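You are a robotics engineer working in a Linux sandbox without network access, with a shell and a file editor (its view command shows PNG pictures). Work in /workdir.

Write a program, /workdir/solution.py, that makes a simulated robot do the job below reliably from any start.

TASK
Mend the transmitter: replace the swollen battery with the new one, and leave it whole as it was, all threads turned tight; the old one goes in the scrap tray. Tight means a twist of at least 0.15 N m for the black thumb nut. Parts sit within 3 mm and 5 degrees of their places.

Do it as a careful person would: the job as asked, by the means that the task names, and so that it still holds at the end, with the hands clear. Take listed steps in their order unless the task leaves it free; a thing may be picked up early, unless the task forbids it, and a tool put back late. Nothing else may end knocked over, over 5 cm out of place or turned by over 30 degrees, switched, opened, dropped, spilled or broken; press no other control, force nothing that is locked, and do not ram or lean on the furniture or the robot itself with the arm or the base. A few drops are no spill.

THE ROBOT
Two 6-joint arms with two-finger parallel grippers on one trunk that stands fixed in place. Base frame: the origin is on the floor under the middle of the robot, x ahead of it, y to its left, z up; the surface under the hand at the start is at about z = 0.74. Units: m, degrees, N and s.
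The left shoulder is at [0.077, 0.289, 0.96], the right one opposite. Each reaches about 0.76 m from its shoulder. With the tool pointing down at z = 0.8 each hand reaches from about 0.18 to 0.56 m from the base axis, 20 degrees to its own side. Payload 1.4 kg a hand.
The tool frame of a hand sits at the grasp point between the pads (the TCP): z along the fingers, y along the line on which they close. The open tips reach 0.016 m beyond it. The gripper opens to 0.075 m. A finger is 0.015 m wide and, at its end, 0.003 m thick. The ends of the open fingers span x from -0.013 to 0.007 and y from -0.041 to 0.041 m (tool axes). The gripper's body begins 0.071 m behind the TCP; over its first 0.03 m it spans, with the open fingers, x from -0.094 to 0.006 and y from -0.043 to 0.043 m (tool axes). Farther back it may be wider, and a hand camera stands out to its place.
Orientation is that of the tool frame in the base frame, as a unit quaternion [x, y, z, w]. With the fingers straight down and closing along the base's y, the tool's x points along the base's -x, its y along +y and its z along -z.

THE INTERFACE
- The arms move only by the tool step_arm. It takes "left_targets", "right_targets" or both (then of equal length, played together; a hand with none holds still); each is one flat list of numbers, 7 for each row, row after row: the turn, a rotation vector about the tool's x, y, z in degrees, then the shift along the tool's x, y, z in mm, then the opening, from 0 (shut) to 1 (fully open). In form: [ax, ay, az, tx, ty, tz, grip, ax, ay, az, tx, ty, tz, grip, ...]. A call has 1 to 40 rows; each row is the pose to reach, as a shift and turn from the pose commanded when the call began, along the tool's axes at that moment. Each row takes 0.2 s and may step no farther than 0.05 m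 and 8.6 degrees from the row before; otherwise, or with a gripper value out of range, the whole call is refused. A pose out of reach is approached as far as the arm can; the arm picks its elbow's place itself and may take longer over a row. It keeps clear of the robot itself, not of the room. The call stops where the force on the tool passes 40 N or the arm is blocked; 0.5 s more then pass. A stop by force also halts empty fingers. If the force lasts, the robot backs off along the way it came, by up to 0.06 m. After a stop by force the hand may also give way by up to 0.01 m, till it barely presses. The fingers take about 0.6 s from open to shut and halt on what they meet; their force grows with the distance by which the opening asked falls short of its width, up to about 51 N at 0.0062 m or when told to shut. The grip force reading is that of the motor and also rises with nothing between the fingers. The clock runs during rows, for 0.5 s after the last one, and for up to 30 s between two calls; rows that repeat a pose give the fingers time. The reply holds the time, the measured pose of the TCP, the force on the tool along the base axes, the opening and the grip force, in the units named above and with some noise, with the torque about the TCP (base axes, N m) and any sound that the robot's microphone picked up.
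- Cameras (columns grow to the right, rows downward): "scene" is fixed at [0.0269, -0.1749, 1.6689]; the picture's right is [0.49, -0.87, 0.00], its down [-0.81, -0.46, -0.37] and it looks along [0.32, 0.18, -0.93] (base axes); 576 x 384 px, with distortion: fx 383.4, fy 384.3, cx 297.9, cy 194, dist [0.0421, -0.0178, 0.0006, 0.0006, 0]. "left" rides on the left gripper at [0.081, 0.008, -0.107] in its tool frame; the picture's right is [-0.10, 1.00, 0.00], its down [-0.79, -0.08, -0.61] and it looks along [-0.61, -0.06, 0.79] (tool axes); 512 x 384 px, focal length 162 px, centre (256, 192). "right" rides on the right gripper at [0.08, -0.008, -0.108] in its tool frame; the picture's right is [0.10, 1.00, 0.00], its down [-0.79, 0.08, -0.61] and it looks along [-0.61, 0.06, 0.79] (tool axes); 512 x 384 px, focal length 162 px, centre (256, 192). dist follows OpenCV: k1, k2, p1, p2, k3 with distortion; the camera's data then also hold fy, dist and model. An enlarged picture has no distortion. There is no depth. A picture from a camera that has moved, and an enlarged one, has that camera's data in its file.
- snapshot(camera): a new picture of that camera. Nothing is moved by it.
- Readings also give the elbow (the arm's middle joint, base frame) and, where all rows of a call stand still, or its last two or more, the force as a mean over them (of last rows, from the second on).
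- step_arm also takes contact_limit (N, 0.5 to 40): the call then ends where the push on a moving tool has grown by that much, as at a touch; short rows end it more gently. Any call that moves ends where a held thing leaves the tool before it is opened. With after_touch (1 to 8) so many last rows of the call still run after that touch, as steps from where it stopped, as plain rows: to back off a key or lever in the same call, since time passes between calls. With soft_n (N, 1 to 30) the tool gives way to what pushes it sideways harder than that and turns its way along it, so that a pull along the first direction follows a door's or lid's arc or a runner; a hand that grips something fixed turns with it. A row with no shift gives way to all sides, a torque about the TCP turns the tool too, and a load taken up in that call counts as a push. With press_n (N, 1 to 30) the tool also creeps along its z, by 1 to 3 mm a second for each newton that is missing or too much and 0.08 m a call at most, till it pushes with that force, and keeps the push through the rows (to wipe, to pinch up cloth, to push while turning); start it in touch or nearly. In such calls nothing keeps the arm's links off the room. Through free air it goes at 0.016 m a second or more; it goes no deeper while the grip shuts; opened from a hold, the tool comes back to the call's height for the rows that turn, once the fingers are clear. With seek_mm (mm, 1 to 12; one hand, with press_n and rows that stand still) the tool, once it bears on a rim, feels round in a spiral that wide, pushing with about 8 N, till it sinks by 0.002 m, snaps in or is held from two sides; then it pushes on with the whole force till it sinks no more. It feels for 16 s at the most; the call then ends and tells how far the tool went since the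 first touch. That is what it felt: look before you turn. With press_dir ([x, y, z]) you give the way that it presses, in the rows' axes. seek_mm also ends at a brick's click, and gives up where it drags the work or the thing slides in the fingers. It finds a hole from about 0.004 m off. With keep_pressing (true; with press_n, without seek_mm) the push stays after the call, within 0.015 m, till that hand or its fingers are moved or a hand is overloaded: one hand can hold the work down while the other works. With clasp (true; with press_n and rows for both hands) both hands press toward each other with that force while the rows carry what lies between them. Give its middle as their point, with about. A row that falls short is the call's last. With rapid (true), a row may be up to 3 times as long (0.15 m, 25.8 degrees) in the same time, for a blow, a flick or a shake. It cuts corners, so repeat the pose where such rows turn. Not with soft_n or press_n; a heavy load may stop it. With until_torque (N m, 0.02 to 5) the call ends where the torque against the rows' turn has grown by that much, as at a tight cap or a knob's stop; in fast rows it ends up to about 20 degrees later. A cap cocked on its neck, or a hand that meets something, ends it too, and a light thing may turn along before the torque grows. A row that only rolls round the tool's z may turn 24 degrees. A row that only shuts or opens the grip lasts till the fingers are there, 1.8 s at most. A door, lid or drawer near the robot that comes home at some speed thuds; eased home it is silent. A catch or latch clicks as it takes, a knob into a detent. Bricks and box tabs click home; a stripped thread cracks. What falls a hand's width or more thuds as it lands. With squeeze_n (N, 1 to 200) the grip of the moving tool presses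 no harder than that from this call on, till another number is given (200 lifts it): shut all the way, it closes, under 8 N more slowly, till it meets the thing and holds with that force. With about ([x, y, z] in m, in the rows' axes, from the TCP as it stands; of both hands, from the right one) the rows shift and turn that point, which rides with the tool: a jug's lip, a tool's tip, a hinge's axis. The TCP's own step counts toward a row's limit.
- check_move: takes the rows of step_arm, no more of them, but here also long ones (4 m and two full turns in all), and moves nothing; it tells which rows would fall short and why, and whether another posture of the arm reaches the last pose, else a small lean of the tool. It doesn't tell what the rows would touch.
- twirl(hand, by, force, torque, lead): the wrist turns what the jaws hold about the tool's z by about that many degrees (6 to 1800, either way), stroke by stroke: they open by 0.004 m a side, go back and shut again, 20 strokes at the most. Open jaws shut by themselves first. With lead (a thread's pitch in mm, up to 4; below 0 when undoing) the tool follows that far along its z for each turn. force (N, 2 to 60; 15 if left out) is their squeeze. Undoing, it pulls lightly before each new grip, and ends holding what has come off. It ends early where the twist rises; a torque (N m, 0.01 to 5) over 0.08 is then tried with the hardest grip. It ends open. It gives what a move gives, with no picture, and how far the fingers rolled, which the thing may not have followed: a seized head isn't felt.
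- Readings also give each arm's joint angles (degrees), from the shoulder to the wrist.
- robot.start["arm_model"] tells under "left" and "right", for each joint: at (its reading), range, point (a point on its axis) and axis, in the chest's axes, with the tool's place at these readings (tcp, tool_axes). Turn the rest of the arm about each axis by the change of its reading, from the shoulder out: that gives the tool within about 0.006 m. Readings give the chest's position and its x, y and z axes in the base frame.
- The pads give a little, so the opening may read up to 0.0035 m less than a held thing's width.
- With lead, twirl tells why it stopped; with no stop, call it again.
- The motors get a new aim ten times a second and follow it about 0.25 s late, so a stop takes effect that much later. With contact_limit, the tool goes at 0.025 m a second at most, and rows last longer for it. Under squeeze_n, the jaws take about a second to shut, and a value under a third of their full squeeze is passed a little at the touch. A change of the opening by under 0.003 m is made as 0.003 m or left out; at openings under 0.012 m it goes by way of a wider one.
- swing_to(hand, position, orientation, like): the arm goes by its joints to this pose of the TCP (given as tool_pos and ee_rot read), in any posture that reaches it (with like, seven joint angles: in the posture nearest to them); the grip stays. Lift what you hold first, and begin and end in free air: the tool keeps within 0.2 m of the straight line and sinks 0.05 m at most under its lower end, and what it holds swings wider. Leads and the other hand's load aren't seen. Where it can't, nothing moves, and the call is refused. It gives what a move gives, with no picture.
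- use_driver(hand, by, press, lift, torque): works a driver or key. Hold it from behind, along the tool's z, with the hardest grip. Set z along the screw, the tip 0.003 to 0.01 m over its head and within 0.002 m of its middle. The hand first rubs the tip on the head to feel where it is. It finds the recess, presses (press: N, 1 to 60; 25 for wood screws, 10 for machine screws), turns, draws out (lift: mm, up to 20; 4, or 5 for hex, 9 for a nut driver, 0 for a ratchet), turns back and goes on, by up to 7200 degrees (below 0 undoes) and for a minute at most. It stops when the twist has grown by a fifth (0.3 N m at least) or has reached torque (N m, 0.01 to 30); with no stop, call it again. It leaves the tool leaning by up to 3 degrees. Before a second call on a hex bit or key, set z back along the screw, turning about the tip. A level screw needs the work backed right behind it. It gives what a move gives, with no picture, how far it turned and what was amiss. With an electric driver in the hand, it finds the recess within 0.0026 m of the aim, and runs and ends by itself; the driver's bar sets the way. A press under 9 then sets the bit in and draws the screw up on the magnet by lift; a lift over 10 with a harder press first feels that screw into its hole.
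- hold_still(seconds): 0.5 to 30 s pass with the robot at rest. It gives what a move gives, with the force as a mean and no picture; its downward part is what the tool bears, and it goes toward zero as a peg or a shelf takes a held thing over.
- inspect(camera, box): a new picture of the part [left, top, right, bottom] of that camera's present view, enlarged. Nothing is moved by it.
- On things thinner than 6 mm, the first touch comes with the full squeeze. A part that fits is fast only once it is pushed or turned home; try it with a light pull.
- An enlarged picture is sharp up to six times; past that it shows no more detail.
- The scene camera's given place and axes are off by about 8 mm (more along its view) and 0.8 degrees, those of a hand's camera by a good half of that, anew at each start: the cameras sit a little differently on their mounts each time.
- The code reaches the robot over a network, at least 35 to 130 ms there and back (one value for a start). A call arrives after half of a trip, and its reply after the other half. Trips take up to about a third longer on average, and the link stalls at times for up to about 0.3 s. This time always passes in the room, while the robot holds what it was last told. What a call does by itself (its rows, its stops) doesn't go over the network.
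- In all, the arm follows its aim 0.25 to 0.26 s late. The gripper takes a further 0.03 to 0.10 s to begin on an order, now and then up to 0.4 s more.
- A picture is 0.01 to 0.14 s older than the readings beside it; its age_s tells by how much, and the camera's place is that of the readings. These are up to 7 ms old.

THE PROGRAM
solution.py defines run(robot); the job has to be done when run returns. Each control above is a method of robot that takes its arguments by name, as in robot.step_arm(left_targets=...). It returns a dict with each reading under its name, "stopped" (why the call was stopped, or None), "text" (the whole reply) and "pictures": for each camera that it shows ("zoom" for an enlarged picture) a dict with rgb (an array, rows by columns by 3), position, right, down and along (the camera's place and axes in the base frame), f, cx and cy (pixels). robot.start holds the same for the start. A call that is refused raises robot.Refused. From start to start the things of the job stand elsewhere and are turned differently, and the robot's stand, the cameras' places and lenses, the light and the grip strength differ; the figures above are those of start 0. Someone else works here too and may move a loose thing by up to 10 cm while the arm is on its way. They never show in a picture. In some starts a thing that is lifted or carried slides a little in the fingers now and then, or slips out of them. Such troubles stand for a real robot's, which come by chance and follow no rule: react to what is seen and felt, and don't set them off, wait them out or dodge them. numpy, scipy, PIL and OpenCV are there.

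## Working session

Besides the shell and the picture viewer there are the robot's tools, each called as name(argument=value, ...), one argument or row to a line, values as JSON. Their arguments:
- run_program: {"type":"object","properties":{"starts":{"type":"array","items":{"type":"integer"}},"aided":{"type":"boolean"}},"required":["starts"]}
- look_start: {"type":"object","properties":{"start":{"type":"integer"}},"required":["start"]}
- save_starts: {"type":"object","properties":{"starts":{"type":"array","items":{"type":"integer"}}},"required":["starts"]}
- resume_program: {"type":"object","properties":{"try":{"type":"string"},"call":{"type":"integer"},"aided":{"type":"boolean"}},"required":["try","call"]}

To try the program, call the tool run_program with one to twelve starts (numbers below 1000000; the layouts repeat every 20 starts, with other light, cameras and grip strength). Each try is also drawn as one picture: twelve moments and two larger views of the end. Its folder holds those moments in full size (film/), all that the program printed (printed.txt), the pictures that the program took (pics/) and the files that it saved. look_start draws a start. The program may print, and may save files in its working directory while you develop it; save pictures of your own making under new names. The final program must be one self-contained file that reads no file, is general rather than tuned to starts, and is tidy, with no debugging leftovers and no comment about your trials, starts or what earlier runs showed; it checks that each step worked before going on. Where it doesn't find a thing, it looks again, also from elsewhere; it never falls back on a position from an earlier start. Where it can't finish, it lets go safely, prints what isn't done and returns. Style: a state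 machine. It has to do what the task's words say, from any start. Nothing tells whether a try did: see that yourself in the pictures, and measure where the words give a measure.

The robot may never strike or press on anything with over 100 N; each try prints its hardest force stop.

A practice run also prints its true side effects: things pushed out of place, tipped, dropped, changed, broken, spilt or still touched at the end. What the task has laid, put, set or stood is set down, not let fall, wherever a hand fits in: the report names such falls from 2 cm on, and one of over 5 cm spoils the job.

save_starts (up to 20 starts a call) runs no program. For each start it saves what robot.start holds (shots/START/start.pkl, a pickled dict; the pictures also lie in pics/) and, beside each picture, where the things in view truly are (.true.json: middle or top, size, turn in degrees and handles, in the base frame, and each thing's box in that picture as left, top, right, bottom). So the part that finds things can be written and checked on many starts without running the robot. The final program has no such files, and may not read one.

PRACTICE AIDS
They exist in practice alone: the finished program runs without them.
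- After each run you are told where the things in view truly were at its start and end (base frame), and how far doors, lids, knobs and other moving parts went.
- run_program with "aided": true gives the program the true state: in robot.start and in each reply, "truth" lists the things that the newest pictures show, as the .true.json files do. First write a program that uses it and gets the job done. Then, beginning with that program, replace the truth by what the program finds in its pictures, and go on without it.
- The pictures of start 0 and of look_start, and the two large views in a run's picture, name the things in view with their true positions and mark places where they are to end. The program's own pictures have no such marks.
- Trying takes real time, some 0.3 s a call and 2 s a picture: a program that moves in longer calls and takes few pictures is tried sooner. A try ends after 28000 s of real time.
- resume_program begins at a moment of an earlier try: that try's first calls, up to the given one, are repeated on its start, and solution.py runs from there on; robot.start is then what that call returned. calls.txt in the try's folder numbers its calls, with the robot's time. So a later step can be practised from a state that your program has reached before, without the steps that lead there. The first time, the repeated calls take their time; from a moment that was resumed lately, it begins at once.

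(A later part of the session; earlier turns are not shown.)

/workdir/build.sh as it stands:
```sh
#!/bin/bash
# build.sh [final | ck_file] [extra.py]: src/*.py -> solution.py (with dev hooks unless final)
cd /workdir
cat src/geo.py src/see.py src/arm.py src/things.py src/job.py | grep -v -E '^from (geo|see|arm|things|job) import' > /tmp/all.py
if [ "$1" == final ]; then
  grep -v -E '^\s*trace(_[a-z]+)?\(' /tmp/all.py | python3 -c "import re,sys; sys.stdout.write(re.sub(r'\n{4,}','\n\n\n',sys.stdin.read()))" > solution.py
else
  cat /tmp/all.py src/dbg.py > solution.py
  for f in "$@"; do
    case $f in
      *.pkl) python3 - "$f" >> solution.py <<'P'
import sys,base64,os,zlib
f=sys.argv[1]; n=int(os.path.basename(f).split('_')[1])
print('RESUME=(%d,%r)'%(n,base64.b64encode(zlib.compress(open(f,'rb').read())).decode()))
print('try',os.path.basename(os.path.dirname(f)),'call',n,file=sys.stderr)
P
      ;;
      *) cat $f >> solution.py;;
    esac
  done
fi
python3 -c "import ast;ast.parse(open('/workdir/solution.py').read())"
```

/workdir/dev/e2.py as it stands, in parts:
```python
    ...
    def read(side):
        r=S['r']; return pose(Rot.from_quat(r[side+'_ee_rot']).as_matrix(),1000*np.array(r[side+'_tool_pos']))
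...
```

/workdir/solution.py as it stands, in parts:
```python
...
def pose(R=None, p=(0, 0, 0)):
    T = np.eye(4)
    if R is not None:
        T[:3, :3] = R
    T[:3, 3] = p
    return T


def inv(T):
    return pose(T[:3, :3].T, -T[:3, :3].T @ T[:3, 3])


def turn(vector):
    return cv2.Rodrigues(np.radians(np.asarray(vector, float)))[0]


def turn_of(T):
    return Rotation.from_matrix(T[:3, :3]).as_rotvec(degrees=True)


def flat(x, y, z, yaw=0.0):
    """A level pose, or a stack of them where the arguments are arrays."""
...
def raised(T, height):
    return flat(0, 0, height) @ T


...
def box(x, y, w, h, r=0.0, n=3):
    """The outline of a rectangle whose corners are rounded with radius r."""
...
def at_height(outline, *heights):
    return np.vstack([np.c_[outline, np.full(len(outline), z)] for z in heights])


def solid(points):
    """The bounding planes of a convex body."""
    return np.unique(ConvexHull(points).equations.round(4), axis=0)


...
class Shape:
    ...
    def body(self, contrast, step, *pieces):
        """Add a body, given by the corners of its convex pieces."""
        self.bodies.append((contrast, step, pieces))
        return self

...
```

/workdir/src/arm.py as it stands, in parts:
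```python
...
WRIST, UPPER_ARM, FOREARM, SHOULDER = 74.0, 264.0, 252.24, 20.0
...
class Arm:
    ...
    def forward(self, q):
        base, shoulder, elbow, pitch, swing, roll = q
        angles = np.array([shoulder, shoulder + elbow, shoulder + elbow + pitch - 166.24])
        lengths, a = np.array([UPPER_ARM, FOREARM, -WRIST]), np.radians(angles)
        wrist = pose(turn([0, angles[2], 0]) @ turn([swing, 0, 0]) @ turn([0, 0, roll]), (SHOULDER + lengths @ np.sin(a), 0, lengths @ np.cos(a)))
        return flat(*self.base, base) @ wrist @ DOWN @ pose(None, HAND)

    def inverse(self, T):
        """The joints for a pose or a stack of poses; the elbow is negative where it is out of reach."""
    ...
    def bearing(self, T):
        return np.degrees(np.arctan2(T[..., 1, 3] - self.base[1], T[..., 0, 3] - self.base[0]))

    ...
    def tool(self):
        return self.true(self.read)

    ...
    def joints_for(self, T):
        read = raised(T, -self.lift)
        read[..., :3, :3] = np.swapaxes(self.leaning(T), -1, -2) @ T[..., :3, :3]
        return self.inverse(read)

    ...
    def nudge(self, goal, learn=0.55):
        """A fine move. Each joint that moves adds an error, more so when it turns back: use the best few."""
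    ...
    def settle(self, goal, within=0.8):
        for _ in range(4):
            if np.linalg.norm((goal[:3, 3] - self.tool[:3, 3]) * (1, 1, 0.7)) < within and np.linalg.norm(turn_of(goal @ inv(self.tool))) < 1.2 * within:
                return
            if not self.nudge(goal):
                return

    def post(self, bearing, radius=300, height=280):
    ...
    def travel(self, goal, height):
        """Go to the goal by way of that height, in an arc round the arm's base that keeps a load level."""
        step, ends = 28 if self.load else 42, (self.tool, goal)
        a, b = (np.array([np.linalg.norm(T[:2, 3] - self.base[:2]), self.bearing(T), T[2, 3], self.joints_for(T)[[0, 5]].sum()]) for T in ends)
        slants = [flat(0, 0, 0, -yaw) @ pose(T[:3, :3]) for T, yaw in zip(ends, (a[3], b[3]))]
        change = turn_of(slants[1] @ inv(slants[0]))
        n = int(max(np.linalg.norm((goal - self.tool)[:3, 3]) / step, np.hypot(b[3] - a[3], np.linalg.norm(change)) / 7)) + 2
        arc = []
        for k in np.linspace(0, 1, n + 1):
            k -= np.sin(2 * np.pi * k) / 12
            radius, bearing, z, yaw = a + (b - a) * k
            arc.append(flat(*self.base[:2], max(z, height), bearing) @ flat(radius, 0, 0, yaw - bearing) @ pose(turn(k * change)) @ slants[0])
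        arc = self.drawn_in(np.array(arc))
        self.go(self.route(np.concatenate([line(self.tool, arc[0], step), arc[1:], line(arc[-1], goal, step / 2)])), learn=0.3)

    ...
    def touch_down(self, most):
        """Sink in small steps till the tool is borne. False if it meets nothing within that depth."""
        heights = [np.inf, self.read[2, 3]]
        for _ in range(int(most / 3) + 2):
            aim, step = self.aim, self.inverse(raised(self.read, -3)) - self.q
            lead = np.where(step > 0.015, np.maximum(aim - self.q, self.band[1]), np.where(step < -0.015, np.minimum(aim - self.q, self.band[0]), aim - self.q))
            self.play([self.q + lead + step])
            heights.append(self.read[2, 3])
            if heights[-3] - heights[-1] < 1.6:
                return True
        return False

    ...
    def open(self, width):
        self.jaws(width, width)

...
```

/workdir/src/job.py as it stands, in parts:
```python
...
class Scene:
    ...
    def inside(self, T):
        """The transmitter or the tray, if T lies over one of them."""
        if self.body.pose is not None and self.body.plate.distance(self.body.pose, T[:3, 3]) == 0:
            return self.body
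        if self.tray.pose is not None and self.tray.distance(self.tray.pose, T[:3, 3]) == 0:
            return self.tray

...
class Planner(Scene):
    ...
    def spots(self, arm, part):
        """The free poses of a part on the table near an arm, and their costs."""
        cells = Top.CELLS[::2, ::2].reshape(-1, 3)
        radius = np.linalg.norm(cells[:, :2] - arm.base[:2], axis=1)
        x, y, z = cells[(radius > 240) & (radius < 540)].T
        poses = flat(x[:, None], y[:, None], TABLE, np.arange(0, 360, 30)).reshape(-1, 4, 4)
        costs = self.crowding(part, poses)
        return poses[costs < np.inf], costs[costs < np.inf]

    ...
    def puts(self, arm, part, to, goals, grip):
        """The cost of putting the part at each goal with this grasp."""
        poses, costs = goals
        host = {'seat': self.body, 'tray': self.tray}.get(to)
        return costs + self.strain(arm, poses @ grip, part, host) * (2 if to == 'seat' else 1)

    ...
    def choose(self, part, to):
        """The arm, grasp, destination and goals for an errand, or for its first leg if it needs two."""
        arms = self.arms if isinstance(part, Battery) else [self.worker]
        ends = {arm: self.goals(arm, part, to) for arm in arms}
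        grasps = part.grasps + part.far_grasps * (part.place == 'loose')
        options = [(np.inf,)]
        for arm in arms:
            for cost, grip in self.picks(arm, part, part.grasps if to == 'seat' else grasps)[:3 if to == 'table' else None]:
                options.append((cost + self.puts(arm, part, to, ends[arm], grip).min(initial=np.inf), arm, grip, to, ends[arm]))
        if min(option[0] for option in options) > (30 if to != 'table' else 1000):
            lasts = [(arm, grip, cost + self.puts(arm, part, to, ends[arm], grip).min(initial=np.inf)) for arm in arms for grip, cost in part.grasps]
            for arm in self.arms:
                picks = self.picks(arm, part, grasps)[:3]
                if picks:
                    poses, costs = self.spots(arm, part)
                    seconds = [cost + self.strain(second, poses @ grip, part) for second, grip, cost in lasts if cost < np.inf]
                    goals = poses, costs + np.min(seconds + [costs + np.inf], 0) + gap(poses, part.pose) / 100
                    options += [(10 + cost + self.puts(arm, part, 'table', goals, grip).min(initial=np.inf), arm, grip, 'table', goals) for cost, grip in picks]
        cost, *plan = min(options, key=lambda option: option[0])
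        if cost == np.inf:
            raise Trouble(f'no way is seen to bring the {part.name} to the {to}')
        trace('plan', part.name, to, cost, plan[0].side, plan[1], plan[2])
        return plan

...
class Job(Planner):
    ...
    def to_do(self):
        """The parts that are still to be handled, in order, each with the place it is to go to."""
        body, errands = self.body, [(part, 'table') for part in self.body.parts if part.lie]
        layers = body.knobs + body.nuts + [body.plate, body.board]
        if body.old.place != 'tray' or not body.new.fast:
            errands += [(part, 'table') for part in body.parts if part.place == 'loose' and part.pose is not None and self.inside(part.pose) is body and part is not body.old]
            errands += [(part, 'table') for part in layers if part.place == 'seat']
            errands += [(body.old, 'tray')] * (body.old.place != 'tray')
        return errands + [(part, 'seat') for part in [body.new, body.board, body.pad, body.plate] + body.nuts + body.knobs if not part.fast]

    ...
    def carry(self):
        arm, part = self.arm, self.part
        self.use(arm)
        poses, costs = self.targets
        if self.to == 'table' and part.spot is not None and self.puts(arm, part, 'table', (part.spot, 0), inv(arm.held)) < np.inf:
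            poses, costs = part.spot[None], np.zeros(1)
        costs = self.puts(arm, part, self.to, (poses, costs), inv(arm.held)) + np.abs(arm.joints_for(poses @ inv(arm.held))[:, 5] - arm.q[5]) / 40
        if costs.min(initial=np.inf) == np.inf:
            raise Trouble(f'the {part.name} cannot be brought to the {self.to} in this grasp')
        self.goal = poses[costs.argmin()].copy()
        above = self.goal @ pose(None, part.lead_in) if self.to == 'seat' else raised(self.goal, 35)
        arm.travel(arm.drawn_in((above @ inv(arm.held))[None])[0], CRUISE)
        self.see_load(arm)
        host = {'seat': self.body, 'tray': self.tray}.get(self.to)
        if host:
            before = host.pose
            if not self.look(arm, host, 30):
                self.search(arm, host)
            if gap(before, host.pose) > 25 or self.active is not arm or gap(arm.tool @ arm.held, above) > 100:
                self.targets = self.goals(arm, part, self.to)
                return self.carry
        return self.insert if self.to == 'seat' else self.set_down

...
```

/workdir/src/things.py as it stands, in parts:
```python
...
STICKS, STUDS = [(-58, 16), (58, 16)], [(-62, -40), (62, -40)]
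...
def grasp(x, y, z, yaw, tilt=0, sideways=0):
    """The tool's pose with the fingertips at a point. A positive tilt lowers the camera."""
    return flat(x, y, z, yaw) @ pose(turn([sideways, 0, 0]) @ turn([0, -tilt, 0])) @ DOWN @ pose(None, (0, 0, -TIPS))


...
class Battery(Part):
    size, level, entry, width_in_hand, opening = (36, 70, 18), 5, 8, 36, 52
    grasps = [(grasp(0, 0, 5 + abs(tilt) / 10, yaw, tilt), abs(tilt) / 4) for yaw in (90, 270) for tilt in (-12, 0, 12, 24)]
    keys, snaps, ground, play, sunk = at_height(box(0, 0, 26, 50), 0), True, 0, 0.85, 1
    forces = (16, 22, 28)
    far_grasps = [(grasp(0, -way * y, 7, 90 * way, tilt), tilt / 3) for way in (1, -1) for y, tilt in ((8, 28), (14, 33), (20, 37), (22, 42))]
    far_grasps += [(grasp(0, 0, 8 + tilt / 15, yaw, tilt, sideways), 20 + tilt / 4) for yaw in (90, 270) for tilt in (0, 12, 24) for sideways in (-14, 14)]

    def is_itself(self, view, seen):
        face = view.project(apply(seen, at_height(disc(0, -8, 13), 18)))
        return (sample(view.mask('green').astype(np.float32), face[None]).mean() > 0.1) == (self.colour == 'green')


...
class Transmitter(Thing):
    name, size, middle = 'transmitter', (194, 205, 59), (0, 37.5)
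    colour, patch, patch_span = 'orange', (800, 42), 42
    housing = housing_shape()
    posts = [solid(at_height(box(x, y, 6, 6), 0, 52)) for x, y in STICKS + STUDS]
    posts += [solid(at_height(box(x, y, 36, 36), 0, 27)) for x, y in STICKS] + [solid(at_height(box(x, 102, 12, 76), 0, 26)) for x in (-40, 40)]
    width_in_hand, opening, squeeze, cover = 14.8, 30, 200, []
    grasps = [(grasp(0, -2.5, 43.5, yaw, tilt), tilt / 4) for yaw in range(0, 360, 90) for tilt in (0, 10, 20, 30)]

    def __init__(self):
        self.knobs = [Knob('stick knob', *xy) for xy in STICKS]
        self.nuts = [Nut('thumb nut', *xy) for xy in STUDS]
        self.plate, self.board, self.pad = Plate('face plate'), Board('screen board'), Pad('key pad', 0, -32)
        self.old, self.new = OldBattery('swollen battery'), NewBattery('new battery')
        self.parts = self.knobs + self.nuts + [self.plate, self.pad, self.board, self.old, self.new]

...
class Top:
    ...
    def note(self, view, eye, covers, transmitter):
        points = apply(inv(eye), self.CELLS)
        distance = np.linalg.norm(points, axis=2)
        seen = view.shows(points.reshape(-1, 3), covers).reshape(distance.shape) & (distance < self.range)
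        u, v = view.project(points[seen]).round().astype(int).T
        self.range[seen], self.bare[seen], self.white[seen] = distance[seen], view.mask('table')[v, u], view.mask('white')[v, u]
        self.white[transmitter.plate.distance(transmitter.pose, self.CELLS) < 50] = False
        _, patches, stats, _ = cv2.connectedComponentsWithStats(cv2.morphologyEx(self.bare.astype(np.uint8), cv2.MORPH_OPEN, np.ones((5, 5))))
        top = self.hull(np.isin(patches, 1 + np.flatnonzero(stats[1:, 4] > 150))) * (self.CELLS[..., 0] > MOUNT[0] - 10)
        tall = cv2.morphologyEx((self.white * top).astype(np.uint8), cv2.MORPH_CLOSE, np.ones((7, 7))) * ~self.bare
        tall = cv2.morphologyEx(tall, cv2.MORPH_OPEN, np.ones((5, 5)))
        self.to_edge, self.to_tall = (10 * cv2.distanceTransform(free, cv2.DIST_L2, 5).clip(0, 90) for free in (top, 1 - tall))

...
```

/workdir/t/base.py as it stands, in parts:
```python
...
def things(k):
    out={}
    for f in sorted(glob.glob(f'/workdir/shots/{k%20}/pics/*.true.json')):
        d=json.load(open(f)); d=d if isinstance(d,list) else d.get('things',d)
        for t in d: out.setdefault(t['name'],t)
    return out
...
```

```bash
cd /workdir && cp solution.py /tmp/before.py && cat > /tmp/tidy.py <<'EOF'
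import re
def sub(f,a,b):
    s=open(f).read(); assert s.count(a)==1,(f,a,s.count(a)); open(f,'w').write(s.replace(a,b))
A,T,J='src/arm.py','src/things.py','src/job.py'
sub(A,"""        wrist = pose(turn([0, angles[2], 0]) @ turn([swing, 0, 0]) @ turn([0, 0, roll]), (SHOULDER + lengths @ np.sin(a), 0, lengths @ np.cos(a)))
""","""        place = SHOULDER + lengths @ np.sin(a), 0, lengths @ np.cos(a)
        wrist = pose(turn([0, angles[2], 0]) @ turn([swing, 0, 0]) @ turn([0, 0, roll]), place)
""")
sub(A,"""            if np.linalg.norm((goal[:3, 3] - self.tool[:3, 3]) * (1, 1, 0.7)) < within and np.linalg.norm(turn_of(goal @ inv(self.tool))) < 1.2 * within:
                return
            if not self.nudge(goal):
                return
""","""            shift, angle = (goal - self.tool)[:3, 3] * (1, 1, 0.7), turn_of(goal @ inv(self.tool))
            if (np.linalg.norm(shift) < within and np.linalg.norm(angle) < 1.2 * within) or not self.nudge(goal):
                return
""")
sub(A,"""        a, b = (np.array([np.linalg.norm(T[:2, 3] - self.base[:2]), self.bearing(T), T[2, 3], self.joints_for(T)[[0, 5]].sum()]) for T in ends)
""","""        a, b = (np.array([np.linalg.norm(T[:2, 3] - self.base[:2]), self.bearing(T), T[2, 3], self.joints_for(T)[[0, 5]].sum()])
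                for T in ends)
""")
sub(A,"""            arc.append(flat(*self.base[:2], max(z, height), bearing) @ flat(radius, 0, 0, yaw - bearing) @ pose(turn(k * change)) @ slants[0])
""","""            place = flat(*self.base[:2], max(z, height), bearing) @ flat(radius, 0, 0, yaw - bearing)
            arc.append(place @ pose(turn(k * change)) @ slants[0])
""")
sub(A,"""            aim, step = self.aim, self.inverse(raised(self.read, -3)) - self.q
            lead = np.where(step > 0.015, np.maximum(aim - self.q, self.band[1]), np.where(step < -0.015, np.minimum(aim - self.q, self.band[0]), aim - self.q))
""","""            lead, step = self.aim - self.q, self.inverse(raised(self.read, -3)) - self.q
            lead = np.where(step > 0.015, np.maximum(lead, self.band[1]), np.where(step < -0.015, np.minimum(lead, self.band[0]), lead))
""")
sub(T,"""    far_grasps = [(grasp(0, -way * y, 7, 90 * way, tilt), tilt / 3) for way in (1, -1) for y, tilt in ((8, 28), (14, 33), (20, 37), (22, 42))]
    far_grasps += [(grasp(0, 0, 8 + tilt / 15, yaw, tilt, sideways), 20 + tilt / 4) for yaw in (90, 270) for tilt in (0, 12, 24) for sideways in (-14, 14)]
""","""    far_grasps = [(grasp(0, -way * y, 7, 90 * way, tilt), tilt / 3)
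                  for way in (1, -1) for y, tilt in ((8, 28), (14, 33), (20, 37), (22, 42))]
    far_grasps += [(grasp(0, 0, 8 + tilt / 15, yaw, tilt, sideways), 20 + tilt / 4)
                   for yaw in (90, 270) for tilt in (0, 12, 24) for sideways in (-14, 14)]
""")
sub(T,"""    posts += [solid(at_height(box(x, y, 36, 36), 0, 27)) for x, y in STICKS] + [solid(at_height(box(x, 102, 12, 76), 0, 26)) for x in (-40, 40)]
""","""    posts += [solid(at_height(box(x, y, 36, 36), 0, 27)) for x, y in STICKS]
    posts += [solid(at_height(box(x, 102, 12, 76), 0, 26)) for x in (-40, 40)]
""")
sub(T,"""        _, patches, stats, _ = cv2.connectedComponentsWithStats(cv2.morphologyEx(self.bare.astype(np.uint8), cv2.MORPH_OPEN, np.ones((5, 5))))
""","""        bare = cv2.morphologyEx(self.bare.astype(np.uint8), cv2.MORPH_OPEN, np.ones((5, 5)))
        _, patches, stats, _ = cv2.connectedComponentsWithStats(bare)
""")
sub(J,"x, y, z = cells[(radius > 240) & (radius < 540)].T","x, y, _ = cells[(radius > 240) & (radius < 540)].T")
sub(J,"""            lasts = [(arm, grip, cost + self.puts(arm, part, to, ends[arm], grip).min(initial=np.inf)) for arm in arms for grip, cost in part.grasps]
""","""            lasts = [(arm, grip, cost + self.puts(arm, part, to, ends[arm], grip).min(initial=np.inf))
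                     for arm in arms for grip, cost in part.grasps]
""")
sub(J,"""                    options += [(10 + cost + self.puts(arm, part, 'table', goals, grip).min(initial=np.inf), arm, grip, 'table', goals) for cost, grip in picks]
""","""                    options += [(10 + cost + self.puts(arm, part, 'table', goals, grip).min(initial=np.inf), arm, grip, 'table', goals)
                                for cost, grip in picks]
""")
sub(J,"""            errands += [(part, 'table') for part in body.parts if part.place == 'loose' and part.pose is not None and self.inside(part.pose) is body and part is not body.old]
""","""            strays = [part for part in body.parts if part.place == 'loose' and part.pose is not None and part is not body.old]
            errands += [(part, 'table') for part in strays if self.inside(part.pose) is body]
""")
sub(J,"""        costs = self.puts(arm, part, self.to, (poses, costs), inv(arm.held)) + np.abs(arm.joints_for(poses @ inv(arm.held))[:, 5] - arm.q[5]) / 40
""","""        rolls = np.abs(arm.joints_for(poses @ inv(arm.held))[:, 5] - arm.q[5])
        costs = self.puts(arm, part, self.to, (poses, costs), inv(arm.held)) + rolls / 40
""")
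EOF
python3 /tmp/tidy.py && ./build.sh final && diff /tmp/before.py solution.py; awk 'length>140' solution.py | wc -l; cp -r src bak/src_035; grep -n -i -E 'trace|truth|open\(.*[rw].\)|pickle|imwrite|start [0-9]|trial' solution.py
```

```text
406c406,407
<         wrist = pose(turn([0, angles[2], 0]) @ turn([swing, 0, 0]) @ turn([0, 0, roll]), (SHOULDER + lengths @ np.sin(a), 0, lengths @ np.cos(a)))
---
>         place = SHOULDER + lengths @ np.sin(a), 0, lengths @ np.cos(a)
>         wrist = pose(turn([0, angles[2], 0]) @ turn([swing, 0, 0]) @ turn([0, 0, roll]), place)
564,566c565,566
<             if np.linalg.norm((goal[:3, 3] - self.tool[:3, 3]) * (1, 1, 0.7)) < within and np.linalg.norm(turn_of(goal @ inv(self.tool))) < 1.2 * within:
<                 return
<             if not self.nudge(goal):
---
>             shift, angle = (goal - self.tool)[:3, 3] * (1, 1, 0.7), turn_of(goal @ inv(self.tool))
>             if (np.linalg.norm(shift) < within and np.linalg.norm(angle) < 1.2 * within) or not self.nudge(goal):
576c576,577
<         a, b = (np.array([np.linalg.norm(T[:2, 3] - self.base[:2]), self.bearing(T), T[2, 3], self.joints_for(T)[[0, 5]].sum()]) for T in ends)
---
>         a, b = (np.array([np.linalg.norm(T[:2, 3] - self.base[:2]), self.bearing(T), T[2, 3], self.joints_for(T)[[0, 5]].sum()])
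>                 for T in ends)
584c585,586
<             arc.append(flat(*self.base[:2], max(z, height), bearing) @ flat(radius, 0, 0, yaw - bearing) @ pose(turn(k * change)) @ slants[0])
---
>             place = flat(*self.base[:2], max(z, height), bearing) @ flat(radius, 0, 0, yaw - bearing)
>             arc.append(place @ pose(turn(k * change)) @ slants[0])
607,608c609,610
<             aim, step = self.aim, self.inverse(raised(self.read, -3)) - self.q
<             lead = np.where(step > 0.015, np.maximum(aim - self.q, self.band[1]), np.where(step < -0.015, np.minimum(aim - self.q, self.band[0]), aim - self.q))
---
>             lead, step = self.aim - self.q, self.inverse(raised(self.read, -3)) - self.q
>             lead = np.where(step > 0.015, np.maximum(lead, self.band[1]), np.where(step < -0.015, np.minimum(lead, self.band[0]), lead))
852,853c854,857
<     far_grasps = [(grasp(0, -way * y, 7, 90 * way, tilt), tilt / 3) for way in (1, -1) for y, tilt in ((8, 28), (14, 33), (20, 37), (22, 42))]
<     far_grasps += [(grasp(0, 0, 8 + tilt / 15, yaw, tilt, sideways), 20 + tilt / 4) for yaw in (90, 270) for tilt in (0, 12, 24) for sideways in (-14, 14)]
---
>     far_grasps = [(grasp(0, -way * y, 7, 90 * way, tilt), tilt / 3)
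>                   for way in (1, -1) for y, tilt in ((8, 28), (14, 33), (20, 37), (22, 42))]
>     far_grasps += [(grasp(0, 0, 8 + tilt / 15, yaw, tilt, sideways), 20 + tilt / 4)
>                    for yaw in (90, 270) for tilt in (0, 12, 24) for sideways in (-14, 14)]
875c879,880
<     posts += [solid(at_height(box(x, y, 36, 36), 0, 27)) for x, y in STICKS] + [solid(at_height(box(x, 102, 12, 76), 0, 26)) for x in (-40, 40)]
---
>     posts += [solid(at_height(box(x, y, 36, 36), 0, 27)) for x, y in STICKS]
>     posts += [solid(at_height(box(x, 102, 12, 76), 0, 26)) for x in (-40, 40)]
922c927,928
<         _, patches, stats, _ = cv2.connectedComponentsWithStats(cv2.morphologyEx(self.bare.astype(np.uint8), cv2.MORPH_OPEN, np.ones((5, 5))))
---
>         bare = cv2.morphologyEx(self.bare.astype(np.uint8), cv2.MORPH_OPEN, np.ones((5, 5)))
>         _, patches, stats, _ = cv2.connectedComponentsWithStats(bare)
1180c1186
<         x, y, z = cells[(radius > 240) & (radius < 540)].T
---
>         x, y, _ = cells[(radius > 240) & (radius < 540)].T
1225c1231,1232
<             lasts = [(arm, grip, cost + self.puts(arm, part, to, ends[arm], grip).min(initial=np.inf)) for arm in arms for grip, cost in part.grasps]
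---
>             lasts = [(arm, grip, cost + self.puts(arm, part, to, ends[arm], grip).min(initial=np.inf))
>                      for arm in arms for grip, cost in part.grasps]
1232c1239,1240
<                     options += [(10 + cost + self.puts(arm, part, 'table', goals, grip).min(initial=np.inf), arm, grip, 'table', goals) for cost, grip in picks]
---
>                     options += [(10 + cost + self.puts(arm, part, 'table', goals, grip).min(initial=np.inf), arm, grip, 'table', goals)
>                                 for cost, grip in picks]
1301c1309,1310
<             errands += [(part, 'table') for part in body.parts if part.place == 'loose' and part.pose is not None and self.inside(part.pose) is body and part is not body.old]
---
>             strays = [part for part in body.parts if part.place == 'loose' and part.pose is not None and part is not body.old]
>             errands += [(part, 'table') for part in strays if self.inside(part.pose) is body]
1547c1556,1557
<         costs = self.puts(arm, part, self.to, (poses, costs), inv(arm.held)) + np.abs(arm.joints_for(poses @ inv(arm.held))[:, 5] - arm.q[5]) / 40
---
>         rolls = np.abs(arm.joints_for(poses @ inv(arm.held))[:, 5] - arm.q[5])
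>         costs = self.puts(arm, part, self.to, (poses, costs), inv(arm.held)) + rolls / 40
0
```

run_program(
  starts=[100,101,102,103,104,105,106,107,108,109],
  aided=false,
)

```text
start 100: the program ran to its end; ended at 1047 s after 843 calls; force stops 0; side effects: none; picture: runs/034_start100/film.png
truly, at the start (base frame, m): transmitter housing middle [0.392, 0.073, 0.766], turned -52.0 degrees; screen board middle [0.362, 0.05, 0.774], turned -52.0 degrees; orange key pad middle [0.337, 0.03, 0.776], turned -52.0 degrees; white face plate middle [0.362, 0.05, 0.785], turned -52.0 degrees; new battery middle [0.463, -0.201, 0.749], turned 60.0 degrees; black thumb nut middle [0.293, 0.074, 0.786], turned -52.0 degrees; black thumb nut middle [0.369, -0.024, 0.786], turned -52.0 degrees; blue stick knob middle [0.339, 0.105, 0.79], turned -52.0 degrees; blue stick knob middle [0.411, 0.014, 0.79], turned -52.0 degrees; scrap top [0.285, -0.22, 0.744], turned -90.0 degrees; scrap tray middle [0.285, -0.22, 0.754], turned -90.0 degrees; leaflet middle [0.682, 0.009, 0.873], turned -95.0 degrees
truly, at the end (base frame, m): transmitter housing middle [0.384, 0.068, 0.766], turned -55.0 degrees; screen board middle [0.353, 0.047, 0.774], turned -55.0 degrees; orange key pad middle [0.328, 0.028, 0.776], turned -55.0 degrees; white face plate middle [0.354, 0.046, 0.785], turned -55.0 degrees; new battery middle [0.354, 0.047, 0.754], turned -55.0 degrees; black thumb nut middle [0.285, 0.074, 0.786], turned -14.0 degrees; black thumb nut middle [0.357, -0.027, 0.786], turned 7.0 degrees; blue stick knob middle [0.333, 0.103, 0.79], turned -23.0 degrees; blue stick knob middle [0.4, 0.008, 0.79], turned 60.0 degrees; swollen battery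 middle [0.287, -0.224, 0.753], turned -14.0 degrees; scrap top [0.292, -0.222, 0.744], turned -90.0 degrees; scrap tray middle [0.292, -0.222, 0.754], turned -90.0 degrees
The battery is changed and the transmitter is whole.

start 101: the program ran to its end; ended at 1028 s after 854 calls; force stops 0; side effects: none; picture: runs/034_start101/film.png
truly, at the start (base frame, m): transmitter housing middle [0.367, 0.253, 0.766], turned -129.0 degrees; screen board middle [0.338, 0.276, 0.774], turned -129.0 degrees; orange key pad middle [0.313, 0.296, 0.776], turned -129.0 degrees; white face plate middle [0.338, 0.276, 0.785], turned -129.0 degrees; new battery middle [0.474, -0.048, 0.749], turned 171.0 degrees; black thumb nut middle [0.346, 0.35, 0.786], turned -129.0 degrees; black thumb nut middle [0.268, 0.253, 0.786], turned -129.0 degrees; blue stick knob middle [0.387, 0.311, 0.79], turned -129.0 degrees; blue stick knob middle [0.314, 0.221, 0.79], turned -129.0 degrees; scrap top [0.335, -0.22, 0.744], turned -90.0 degrees; scrap tray middle [0.335, -0.22, 0.754], turned -90.0 degrees
truly, at the end (base frame, m): transmitter housing middle [0.362, 0.261, 0.766], turned -124.0 degrees; screen board middle [0.33, 0.282, 0.774], turned -124.0 degrees; orange key pad middle [0.304, 0.3, 0.776], turned -124.0 degrees; white face plate middle [0.331, 0.281, 0.785], turned -124.0 degrees; new battery middle [0.331, 0.282, 0.754], turned -124.0 degrees; black thumb nut middle [0.333, 0.355, 0.786], turned -131.0 degrees; black thumb nut middle [0.263, 0.253, 0.786], turned -23.0 degrees; blue stick knob middle [0.377, 0.321, 0.79], turned -62.0 degrees; blue stick knob middle [0.311, 0.225, 0.79], turned -126.0 degrees; swollen battery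 middle [0.333, -0.232, 0.753], turned -165.0 degrees; scrap top [0.332, -0.223, 0.744], turned -90.0 degrees; scrap tray middle [0.332, -0.223, 0.754], turned -90.0 degrees
The battery is changed and the transmitter is whole.

start 102: the program ran to its end; ended at 958 s after 807 calls; force stops 1, the hardest at 40 N; side effects: none; picture: runs/034_start102/film.png
truly, at the start (base frame, m): transmitter housing middle [0.419, 0.285, 0.766], turned -118.0 degrees; screen board middle [0.386, 0.303, 0.774], turned -118.0 degrees; orange key pad middle [0.358, 0.317, 0.776], turned -118.0 degrees; white face plate middle [0.386, 0.303, 0.785], turned -118.0 degrees; new battery middle [0.497, 0.026, 0.749], turned -138.0 degrees; black thumb nut middle [0.38, 0.376, 0.786], turned -118.0 degrees; black thumb nut middle [0.322, 0.266, 0.786], turned -118.0 degrees; blue stick knob middle [0.427, 0.347, 0.79], turned -118.0 degrees; blue stick knob middle [0.374, 0.244, 0.79], turned -118.0 degrees; scrap top [0.464, -0.15, 0.744], turned 33.0 degrees; scrap tray middle [0.464, -0.15, 0.754], turned 33.0 degrees
truly, at the end (base frame, m): transmitter housing middle [0.413, 0.292, 0.766], turned -114.0 degrees; screen board middle [0.379, 0.307, 0.774], turned -114.0 degrees; orange key pad middle [0.35, 0.32, 0.776], turned -114.0 degrees; white face plate middle [0.379, 0.307, 0.785], turned -114.0 degrees; new battery middle [0.379, 0.307, 0.754], turned -114.0 degrees; black thumb nut middle [0.368, 0.38, 0.786], turned -99.0 degrees; black thumb nut middle [0.317, 0.267, 0.786], turned -99.0 degrees; blue stick knob middle [0.417, 0.354, 0.79], turned -116.0 degrees; blue stick knob middle [0.37, 0.248, 0.79], turned -144.0 degrees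; swollen battery middle [0.461, -0.153, 0.753], turned 179.0 degrees; scrap top [0.464, -0.15, 0.744], turned 33.0 degrees; scrap tray middle [0.464, -0.15, 0.754], turned 33.0 degrees
The battery is changed and the transmitter is whole.

start 103: the program ran to its end; ended at 1097 s after 860 calls; force stops 1, the hardest at 40 N; side effects: none; picture: runs/034_start103/film.png
truly, at the start (base frame, m): transmitter housing middle [0.325, 0.171, 0.766], turned -134.0 degrees; screen board middle [0.298, 0.197, 0.774], turned -134.0 degrees; orange key pad middle [0.275, 0.219, 0.776], turned -134.0 degrees; white face plate middle [0.298, 0.197, 0.785], turned -134.0 degrees; new battery middle [0.597, -0.078, 0.749], turned -121.0 degrees; black thumb nut middle [0.313, 0.27, 0.786], turned -134.0 degrees; black thumb nut middle [0.226, 0.181, 0.786], turned -134.0 degrees; blue stick knob middle [0.35, 0.228, 0.79], turned -134.0 degrees; blue stick knob middle [0.269, 0.144, 0.79], turned -134.0 degrees; scrap top [0.285, -0.17, 0.744], turned -90.0 degrees; scrap tray middle [0.285, -0.17, 0.754], turned -90.0 degrees; leaflet middle [0.63, 0.213, 0.873], turned -85.0 degrees
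truly, at the end (base frame, m): transmitter housing middle [0.321, 0.172, 0.766], turned -135.0 degrees; screen board middle [0.294, 0.199, 0.774], turned -135.0 degrees; orange key pad middle [0.271, 0.222, 0.776], turned -135.0 degrees; white face plate middle [0.295, 0.199, 0.785], turned -135.0 degrees; new battery middle [0.294, 0.199, 0.754], turned -135.0 degrees; black thumb nut middle [0.31, 0.271, 0.786], turned -80.0 degrees; black thumb nut middle [0.222, 0.183, 0.786], turned -91.0 degrees; blue stick knob middle [0.347, 0.229, 0.79], turned -112.0 degrees; blue stick knob middle [0.265, 0.147, 0.79], turned -160.0 degrees; swollen battery middle [0.281, -0.173, 0.753], turned 92.0 degrees; scrap top [0.285, -0.174, 0.744], turned -90.0 degrees; scrap tray middle [0.285, -0.174, 0.754], turned -90.0 degrees; leaflet middle [0.63, 0.213, 0.873], turned -85.0 degrees
The battery is changed and the transmitter is whole.

start 104: the program ran to its end; ended at 1140 s after 938 calls; force stops 0; side effects: none; picture: runs/034_start104/film.png
truly, at the start (base frame, m): transmitter housing middle [0.498, 0.125, 0.766], turned -130.0 degrees; screen board middle [0.469, 0.149, 0.774], turned -130.0 degrees; orange key pad middle [0.445, 0.17, 0.776], turned -130.0 degrees; white face plate middle [0.469, 0.149, 0.785], turned -130.0 degrees; new battery middle [0.546, -0.11, 0.749], turned -69.0 degrees; black thumb nut middle [0.479, 0.222, 0.786], turned -130.0 degrees; black thumb nut middle [0.398, 0.128, 0.786], turned -130.0 degrees; blue stick knob middle [0.519, 0.183, 0.79], turned -130.0 degrees; blue stick knob middle [0.444, 0.095, 0.79], turned -130.0 degrees; scrap top [0.385, -0.27, 0.744], turned -90.0 degrees; scrap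 tray middle [0.385, -0.27, 0.754], turned -90.0 degrees
truly, at the end (base frame, m): transmitter housing middle [0.492, 0.132, 0.766], turned -129.0 degrees; screen board middle [0.463, 0.155, 0.774], turned -129.0 degrees; orange key pad middle [0.438, 0.175, 0.776], turned -129.0 degrees; white face plate middle [0.463, 0.155, 0.785], turned -129.0 degrees; new battery middle [0.462, 0.155, 0.754], turned -129.0 degrees; black thumb nut middle [0.471, 0.229, 0.786], turned -94.0 degrees; black thumb nut middle [0.392, 0.133, 0.786], turned -26.0 degrees; blue stick knob middle [0.511, 0.19, 0.79], turned -133.0 degrees; blue stick knob middle [0.438, 0.1, 0.79], turned -96.0 degrees; swollen battery middle [0.381, -0.272, 0.753], turned 151.0 degrees; scrap top [0.385, -0.27, 0.744], turned -90.0 degrees; scrap tray middle [0.385, -0.27, 0.754], turned -90.0 degrees
The battery is changed and the transmitter is whole.

start 105: the program ran to its end; ended at 1226 s after 966 calls; force stops 0; side effects: none; picture: runs/034_start105/film.png
truly, at the start (base frame, m): transmitter housing middle [0.52, 0.254, 0.766], turned -134.0 degrees; screen board middle [0.493, 0.28, 0.774], turned -134.0 degrees; orange key pad middle [0.47, 0.302, 0.776], turned -134.0 degrees; white face plate middle [0.493, 0.28, 0.785], turned -134.0 degrees; new battery middle [0.552, -0.16, 0.749], turned 168.0 degrees; black thumb nut middle [0.507, 0.352, 0.786], turned -134.0 degrees; black thumb nut middle [0.421, 0.264, 0.786], turned -134.0 degrees; blue stick knob middle [0.545, 0.31, 0.79], turned -134.0 degrees; blue stick knob middle [0.464, 0.227, 0.79], turned -134.0 degrees; scrap top [0.351, -0.043, 0.744], turned 54.0 degrees; scrap tray middle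 [0.351, -0.043, 0.754], turned 54.0 degrees
truly, at the end (base frame, m): transmitter housing middle [0.509, 0.26, 0.766], turned -133.0 degrees; screen board middle [0.481, 0.285, 0.774], turned -133.0 degrees; orange key pad middle [0.458, 0.306, 0.776], turned -133.0 degrees; white face plate middle [0.481, 0.285, 0.785], turned -133.0 degrees; new battery middle [0.481, 0.285, 0.754], turned -133.0 degrees; black thumb nut middle [0.493, 0.358, 0.786], turned -108.0 degrees; black thumb nut middle [0.41, 0.267, 0.786], turned -120.0 degrees; blue stick knob middle [0.532, 0.317, 0.79], turned -130.0 degrees; blue stick knob middle [0.454, 0.232, 0.79], turned -131.0 degrees; swollen battery middle [0.347, -0.043, 0.753], turned 137.0 degrees; scrap top [0.351, -0.043, 0.744], turned 54.0 degrees; scrap tray middle [0.351, -0.043, 0.754], turned 54.0 degrees
carry: the face plate has left the fingers
carry: the new battery has left the fingers
approach: the left arm was stopped: out of reach
approach: the left arm was stopped: out of reach
approach: the left arm was stopped: out of reach
approach: the left arm was stopped: out of reach
approach: the left arm was stopped: out of reach
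approach: the left arm was stopped: out of reach
approach: the left arm was stopped: out of reach
The battery is changed and the transmitter is whole.

start 106: the program ran to its end; ended at 1080 s after 881 calls; force stops 0; side effects: none; picture: runs/034_start106/film.png
truly, at the start (base frame, m): transmitter housing middle [0.531, 0.115, 0.766], turned -121.0 degrees; screen board middle [0.498, 0.134, 0.774], turned -121.0 degrees; orange key pad middle [0.471, 0.15, 0.776], turned -121.0 degrees; white face plate middle [0.498, 0.134, 0.785], turned -121.0 degrees; new battery middle [0.557, -0.089, 0.749], turned -59.0 degrees; black thumb nut middle [0.495, 0.208, 0.786], turned -121.0 degrees; black thumb nut middle [0.432, 0.101, 0.786], turned -121.0 degrees; blue stick knob middle [0.542, 0.176, 0.79], turned -121.0 degrees; blue stick knob middle [0.482, 0.076, 0.79], turned -121.0 degrees; scrap top [0.435, -0.22, 0.744], turned -90.0 degrees; scrap tray middle [0.435, -0.22, 0.754], turned -90.0 degrees
truly, at the end (base frame, m): transmitter housing middle [0.531, 0.112, 0.766], turned -121.0 degrees; screen board middle [0.499, 0.132, 0.774], turned -121.0 degrees; orange key pad middle [0.471, 0.148, 0.776], turned -121.0 degrees; white face plate middle [0.5, 0.132, 0.785], turned -121.0 degrees; new battery middle [0.499, 0.132, 0.754], turned -122.0 degrees; black thumb nut middle [0.498, 0.206, 0.786], turned -100.0 degrees; black thumb nut middle [0.433, 0.1, 0.786], turned -133.0 degrees; blue stick knob middle [0.543, 0.173, 0.79], turned -120.0 degrees; blue stick knob middle [0.483, 0.074, 0.79], turned -123.0 degrees; swollen battery middle [0.431, -0.221, 0.753], turned -167.0 degrees; scrap top [0.435, -0.22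, 0.744], turned -90.0 degrees; scrap tray middle [0.435, -0.22, 0.754], turned -90.0 degrees
The battery is changed and the transmitter is whole.

start 107: the program ran to its end; ended at 1002 s after 828 calls; force stops 0; side effects: none; picture: runs/034_start107/film.png
truly, at the start (base frame, m): transmitter housing middle [0.452, 0.298, 0.766], turned -122.0 degrees; screen board middle [0.42, 0.318, 0.774], turned -122.0 degrees; orange key pad middle [0.393, 0.335, 0.776], turned -122.0 degrees; white face plate middle [0.42, 0.318, 0.785], turned -122.0 degrees; new battery middle [0.443, 0.093, 0.749], turned 94.0 degrees; black thumb nut middle [0.419, 0.392, 0.786], turned -122.0 degrees; black thumb nut middle [0.353, 0.287, 0.786], turned -122.0 degrees; blue stick knob middle [0.464, 0.359, 0.79], turned -122.0 degrees; blue stick knob middle [0.403, 0.261, 0.79], turned -122.0 degrees; scrap top [0.477, -0.092, 0.744], turned 91.0 degrees; scrap tray middle [0.477, -0.092, 0.754], turned 91.0 degrees
truly, at the end (base frame, m): transmitter housing middle [0.439, 0.307, 0.766], turned -119.0 degrees; screen board middle [0.406, 0.325, 0.774], turned -119.0 degrees; orange key pad middle [0.378, 0.34, 0.776], turned -119.0 degrees; white face plate middle [0.406, 0.324, 0.785], turned -119.0 degrees; new battery middle [0.406, 0.325, 0.754], turned -119.0 degrees; black thumb nut middle [0.401, 0.399, 0.786], turned -102.0 degrees; black thumb nut middle [0.341, 0.29, 0.786], turned -40.0 degrees; blue stick knob middle [0.448, 0.368, 0.79], turned -88.0 degrees; blue stick knob middle [0.392, 0.267, 0.79], turned -120.0 degrees; swollen battery middle [0.48, -0.098, 0.753], turned -135.0 degrees; scrap top [0.477, -0.092, 0.744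], turned 91.0 degrees; scrap tray middle [0.477, -0.092, 0.754], turned 91.0 degrees
The battery is changed and the transmitter is whole.

start 108: the program ran to its end; ended at 1036 s after 853 calls; force stops 0; side effects: none; picture: runs/034_start108/film.png
truly, at the start (base frame, m): transmitter housing middle [0.453, 0.177, 0.766], turned -84.0 degrees; screen board middle [0.416, 0.173, 0.774], turned -84.0 degrees; orange key pad middle [0.384, 0.17, 0.776], turned -84.0 degrees; white face plate middle [0.416, 0.173, 0.785], turned -84.0 degrees; new battery middle [0.454, -0.202, 0.749], turned 85.0 degrees; black thumb nut middle [0.37, 0.23, 0.786], turned -84.0 degrees; black thumb nut middle [0.383, 0.107, 0.786], turned -84.0 degrees; blue stick knob middle [0.426, 0.232, 0.79], turned -84.0 degrees; blue stick knob middle [0.438, 0.117, 0.79], turned -84.0 degrees; scrap top [0.37, -0.061, 0.744], turned -73.0 degrees; scrap tray middle [0.37, -0.061, 0.754], turned -73.0 degrees; leaflet middle [0.721, 0.185, 0.873], turned -94.0 degrees
truly, at the end (base frame, m): transmitter housing middle [0.437, 0.175, 0.766], turned -88.0 degrees; screen board middle [0.4, 0.174, 0.774], turned -88.0 degrees; orange key pad middle [0.369, 0.173, 0.776], turned -88.0 degrees; white face plate middle [0.4, 0.174, 0.785], turned -88.0 degrees; new battery middle [0.4, 0.174, 0.754], turned -88.0 degrees; black thumb nut middle [0.358, 0.234, 0.786], turned -46.0 degrees; black thumb nut middle [0.362, 0.11, 0.786], turned -37.0 degrees; blue stick knob middle [0.414, 0.232, 0.79], turned -89.0 degrees; blue stick knob middle [0.418, 0.116, 0.79], turned -115.0 degrees; swollen battery middle [0.373, -0.064, 0.753], turned -48.0 degrees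; scrap top [0.375, -0.067, 0.744], turned -73.0 degrees; scrap tray middle [0.375, -0.067, 0.754], turned -73.0 degrees
The battery is changed and the transmitter is whole.

start 109: the program ran to its end; ended at 1125 s after 903 calls; force stops 0; side effects: none; picture: runs/034_start109/film.png
truly, at the start (base frame, m): transmitter housing middle [0.492, 0.048, 0.766], turned -99.0 degrees; screen board middle [0.455, 0.054, 0.774], turned -99.0 degrees; orange key pad middle [0.424, 0.059, 0.776], turned -99.0 degrees; white face plate middle [0.455, 0.054, 0.785], turned -99.0 degrees; new battery middle [0.323, 0.229, 0.749], turned 2.0 degrees; black thumb nut middle [0.425, 0.121, 0.786], turned -99.0 degrees; black thumb nut middle [0.406, -0.002, 0.786], turned -99.0 degrees; blue stick knob middle [0.48, 0.109, 0.79], turned -99.0 degrees; blue stick knob middle [0.462, -0.006, 0.79], turned -99.0 degrees; scrap top [0.335, -0.17, 0.744], turned -90.0 degrees; scrap tray middle [0.335, -0.17, 0.754], turned -90.0 degrees
truly, at the end (base frame, m): transmitter housing middle [0.499, 0.044, 0.766], turned -99.0 degrees; screen board middle [0.462, 0.049, 0.774], turned -99.0 degrees; orange key pad middle [0.431, 0.055, 0.776], turned -99.0 degrees; white face plate middle [0.462, 0.05, 0.785], turned -99.0 degrees; new battery middle [0.462, 0.05, 0.754], turned -99.0 degrees; black thumb nut middle [0.433, 0.117, 0.786], turned -76.0 degrees; black thumb nut middle [0.413, -0.005, 0.786], turned -54.0 degrees; blue stick knob middle [0.487, 0.104, 0.79], turned -102.0 degrees; blue stick knob middle [0.469, -0.01, 0.79], turned -61.0 degrees; swollen battery middle [0.334, -0.172, 0.753], turned -151.0 degrees; scrap top [0.338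, -0.169, 0.744], turned -90.0 degrees; scrap tray middle [0.338, -0.169, 0.754], turned -90.0 degrees
pry: the swollen battery does not come out
The battery is changed and the transmitter is whole.
```

View /workdir/runs/034_start105/film.png

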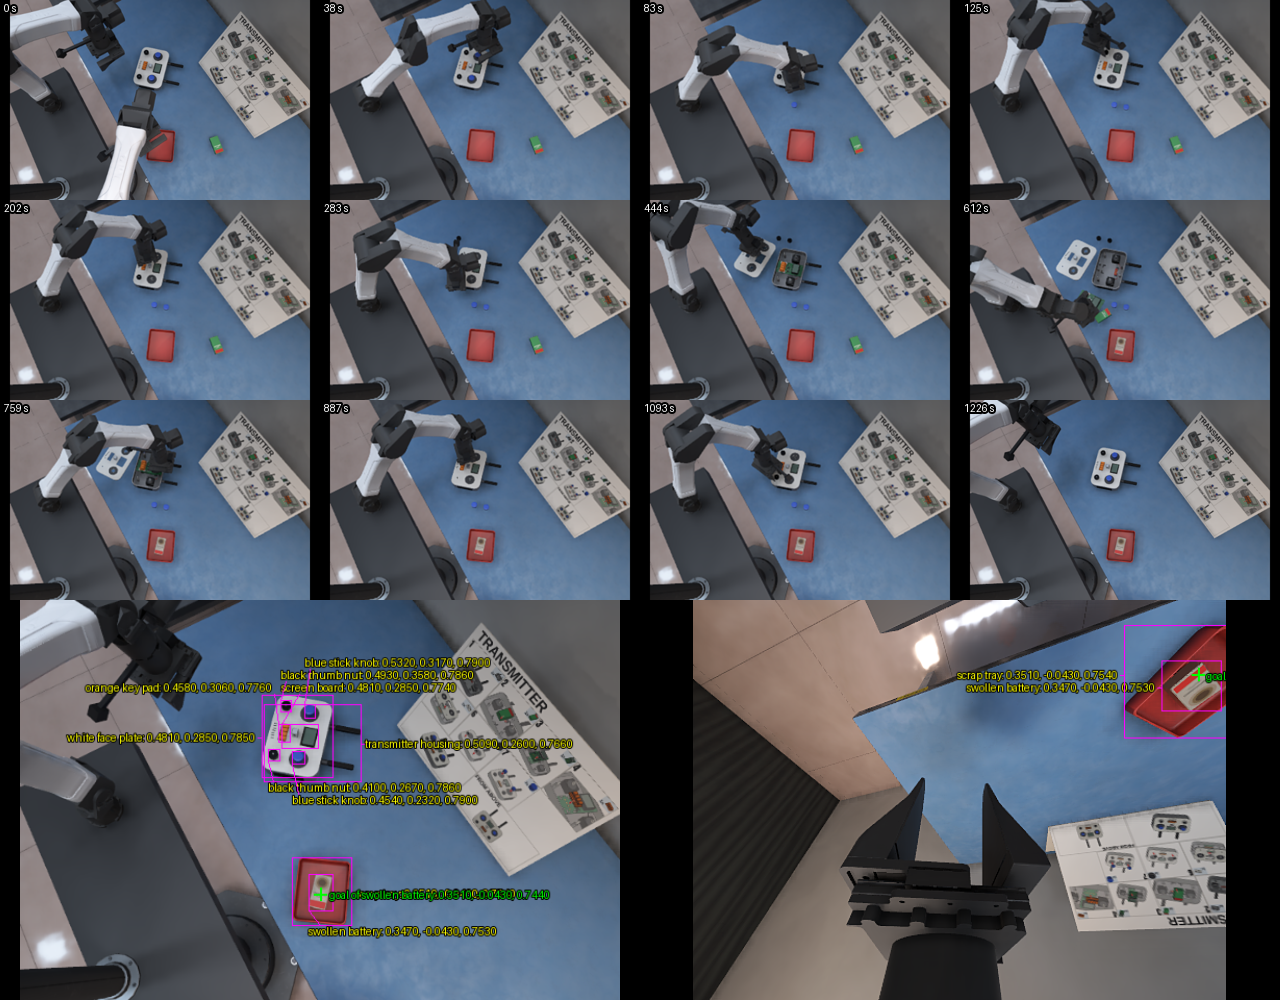

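```bash
cd /workdir && ls runs/034_start105 runs/034_start105/film && ls runs/034_start105/pics | wc -l && head -c 1500 runs/034_start105/calls.txt; echo; grep -n -i -E 'reach|stopped' runs/034_start105/calls.txt | cut -c1-400 | head -30; cat show.sh
```

```text
runs/034_start105:
calls.txt
film
film.png
pics
printed.txt
solution.py

runs/034_start105/film:
00_0s.png
01_38s.png
02_83s.png
03_125s.png
04_202s.png
05_283s.png
06_444s.png
07_612s.png
08_759s.png
09_887s.png
10_1093s.png
11_1226s.png
612
1 4.2 s step_arm
2 4.4 s inspect
3 8.2 s step_arm
4 8.3 s snapshot
5 8.4 s inspect
6 13.2 s step_arm
7 13.3 s snapshot
8 13.4 s inspect
9 15.1 s inspect
10 18.3 s step_arm
11 18.4 s snapshot
12 18.5 s inspect
13 22.1 s step_arm
14 22.2 s inspect
15 24.7 s step_arm
16 24.8 s snapshot
17 27.7 s step_arm
18 27.8 s snapshot
19 28.0 s inspect
20 31.3 s step_arm
21 31.4 s snapshot
22 34.9 s step_arm
23 38.3 s step_arm
24 38.4 s inspect
25 44.7 s step_arm
26 44.8 s inspect
27 46.0 s step_arm
28 46.1 s inspect
29 47.5 s step_arm
30 48.8 s step_arm
31 50.0 s step_arm
32 51.4 s step_arm
33 52.6 s step_arm
34 53.5 s step_arm
35 54.3 s step_arm
36 55.1 s step_arm
37 55.9 s step_arm
38 57.2 s step_arm
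39 58.1 s step_arm
40 59.0 s step_arm
41 60.6 s step_arm
42 60.7 s inspect
43 61.0 s inspect
44 65.3 s step_arm
45 65.4 s inspect
46 66.7 s step_arm
47 67.6 s step_arm
48 68.4 s step_arm
49 69.2 s step_arm
50 70.6 s step_arm
51 71.8 s step_arm
52 71.9 s inspect
53 74.3 s step_arm
54 74.5 s inspect
55 75.6 s step_arm
56 75.7 s inspect
57 77.1 s step_arm
58 78.4 s step_arm
59 79.2 s step_arm
60 80.0 s step_arm
61 80.8 s step_arm
62 81.6 s step_arm
63 83.0 s step_arm
64 83.8 s step_arm
65 84.6 s step_arm
66 86.2 s step_arm
67 86.3 s inspect
68 86.5 s inspect
69 90.2 s step_arm
70 90.3 s inspect
71 91.5 s step_arm
72 92.3 s step_arm
73 93.2 s step_arm
74 94.0 s step_arm
75 94.8 s step_arm
76 96.0 s step_arm
77 96.1 s inspect
78 105.1 s step_arm
79 107.7 s step_arm
80 107.8 s inspect
81 109.4 s s
#!/bin/bash
# show.sh run_dir from to [width]: compact log
awk -v a=$2 -v b=$3 '{ if ($1 ~ /^[0-9]+$/) n=$1; if (n>=a && n<=b) print }' /workdir/runs/$1/printed.txt | sed -E 's/ +/ /g; s/ lead \[.*//; s/ lean \[.*//; s/\[ /[/g' | cut -c1-${4:-130}
```

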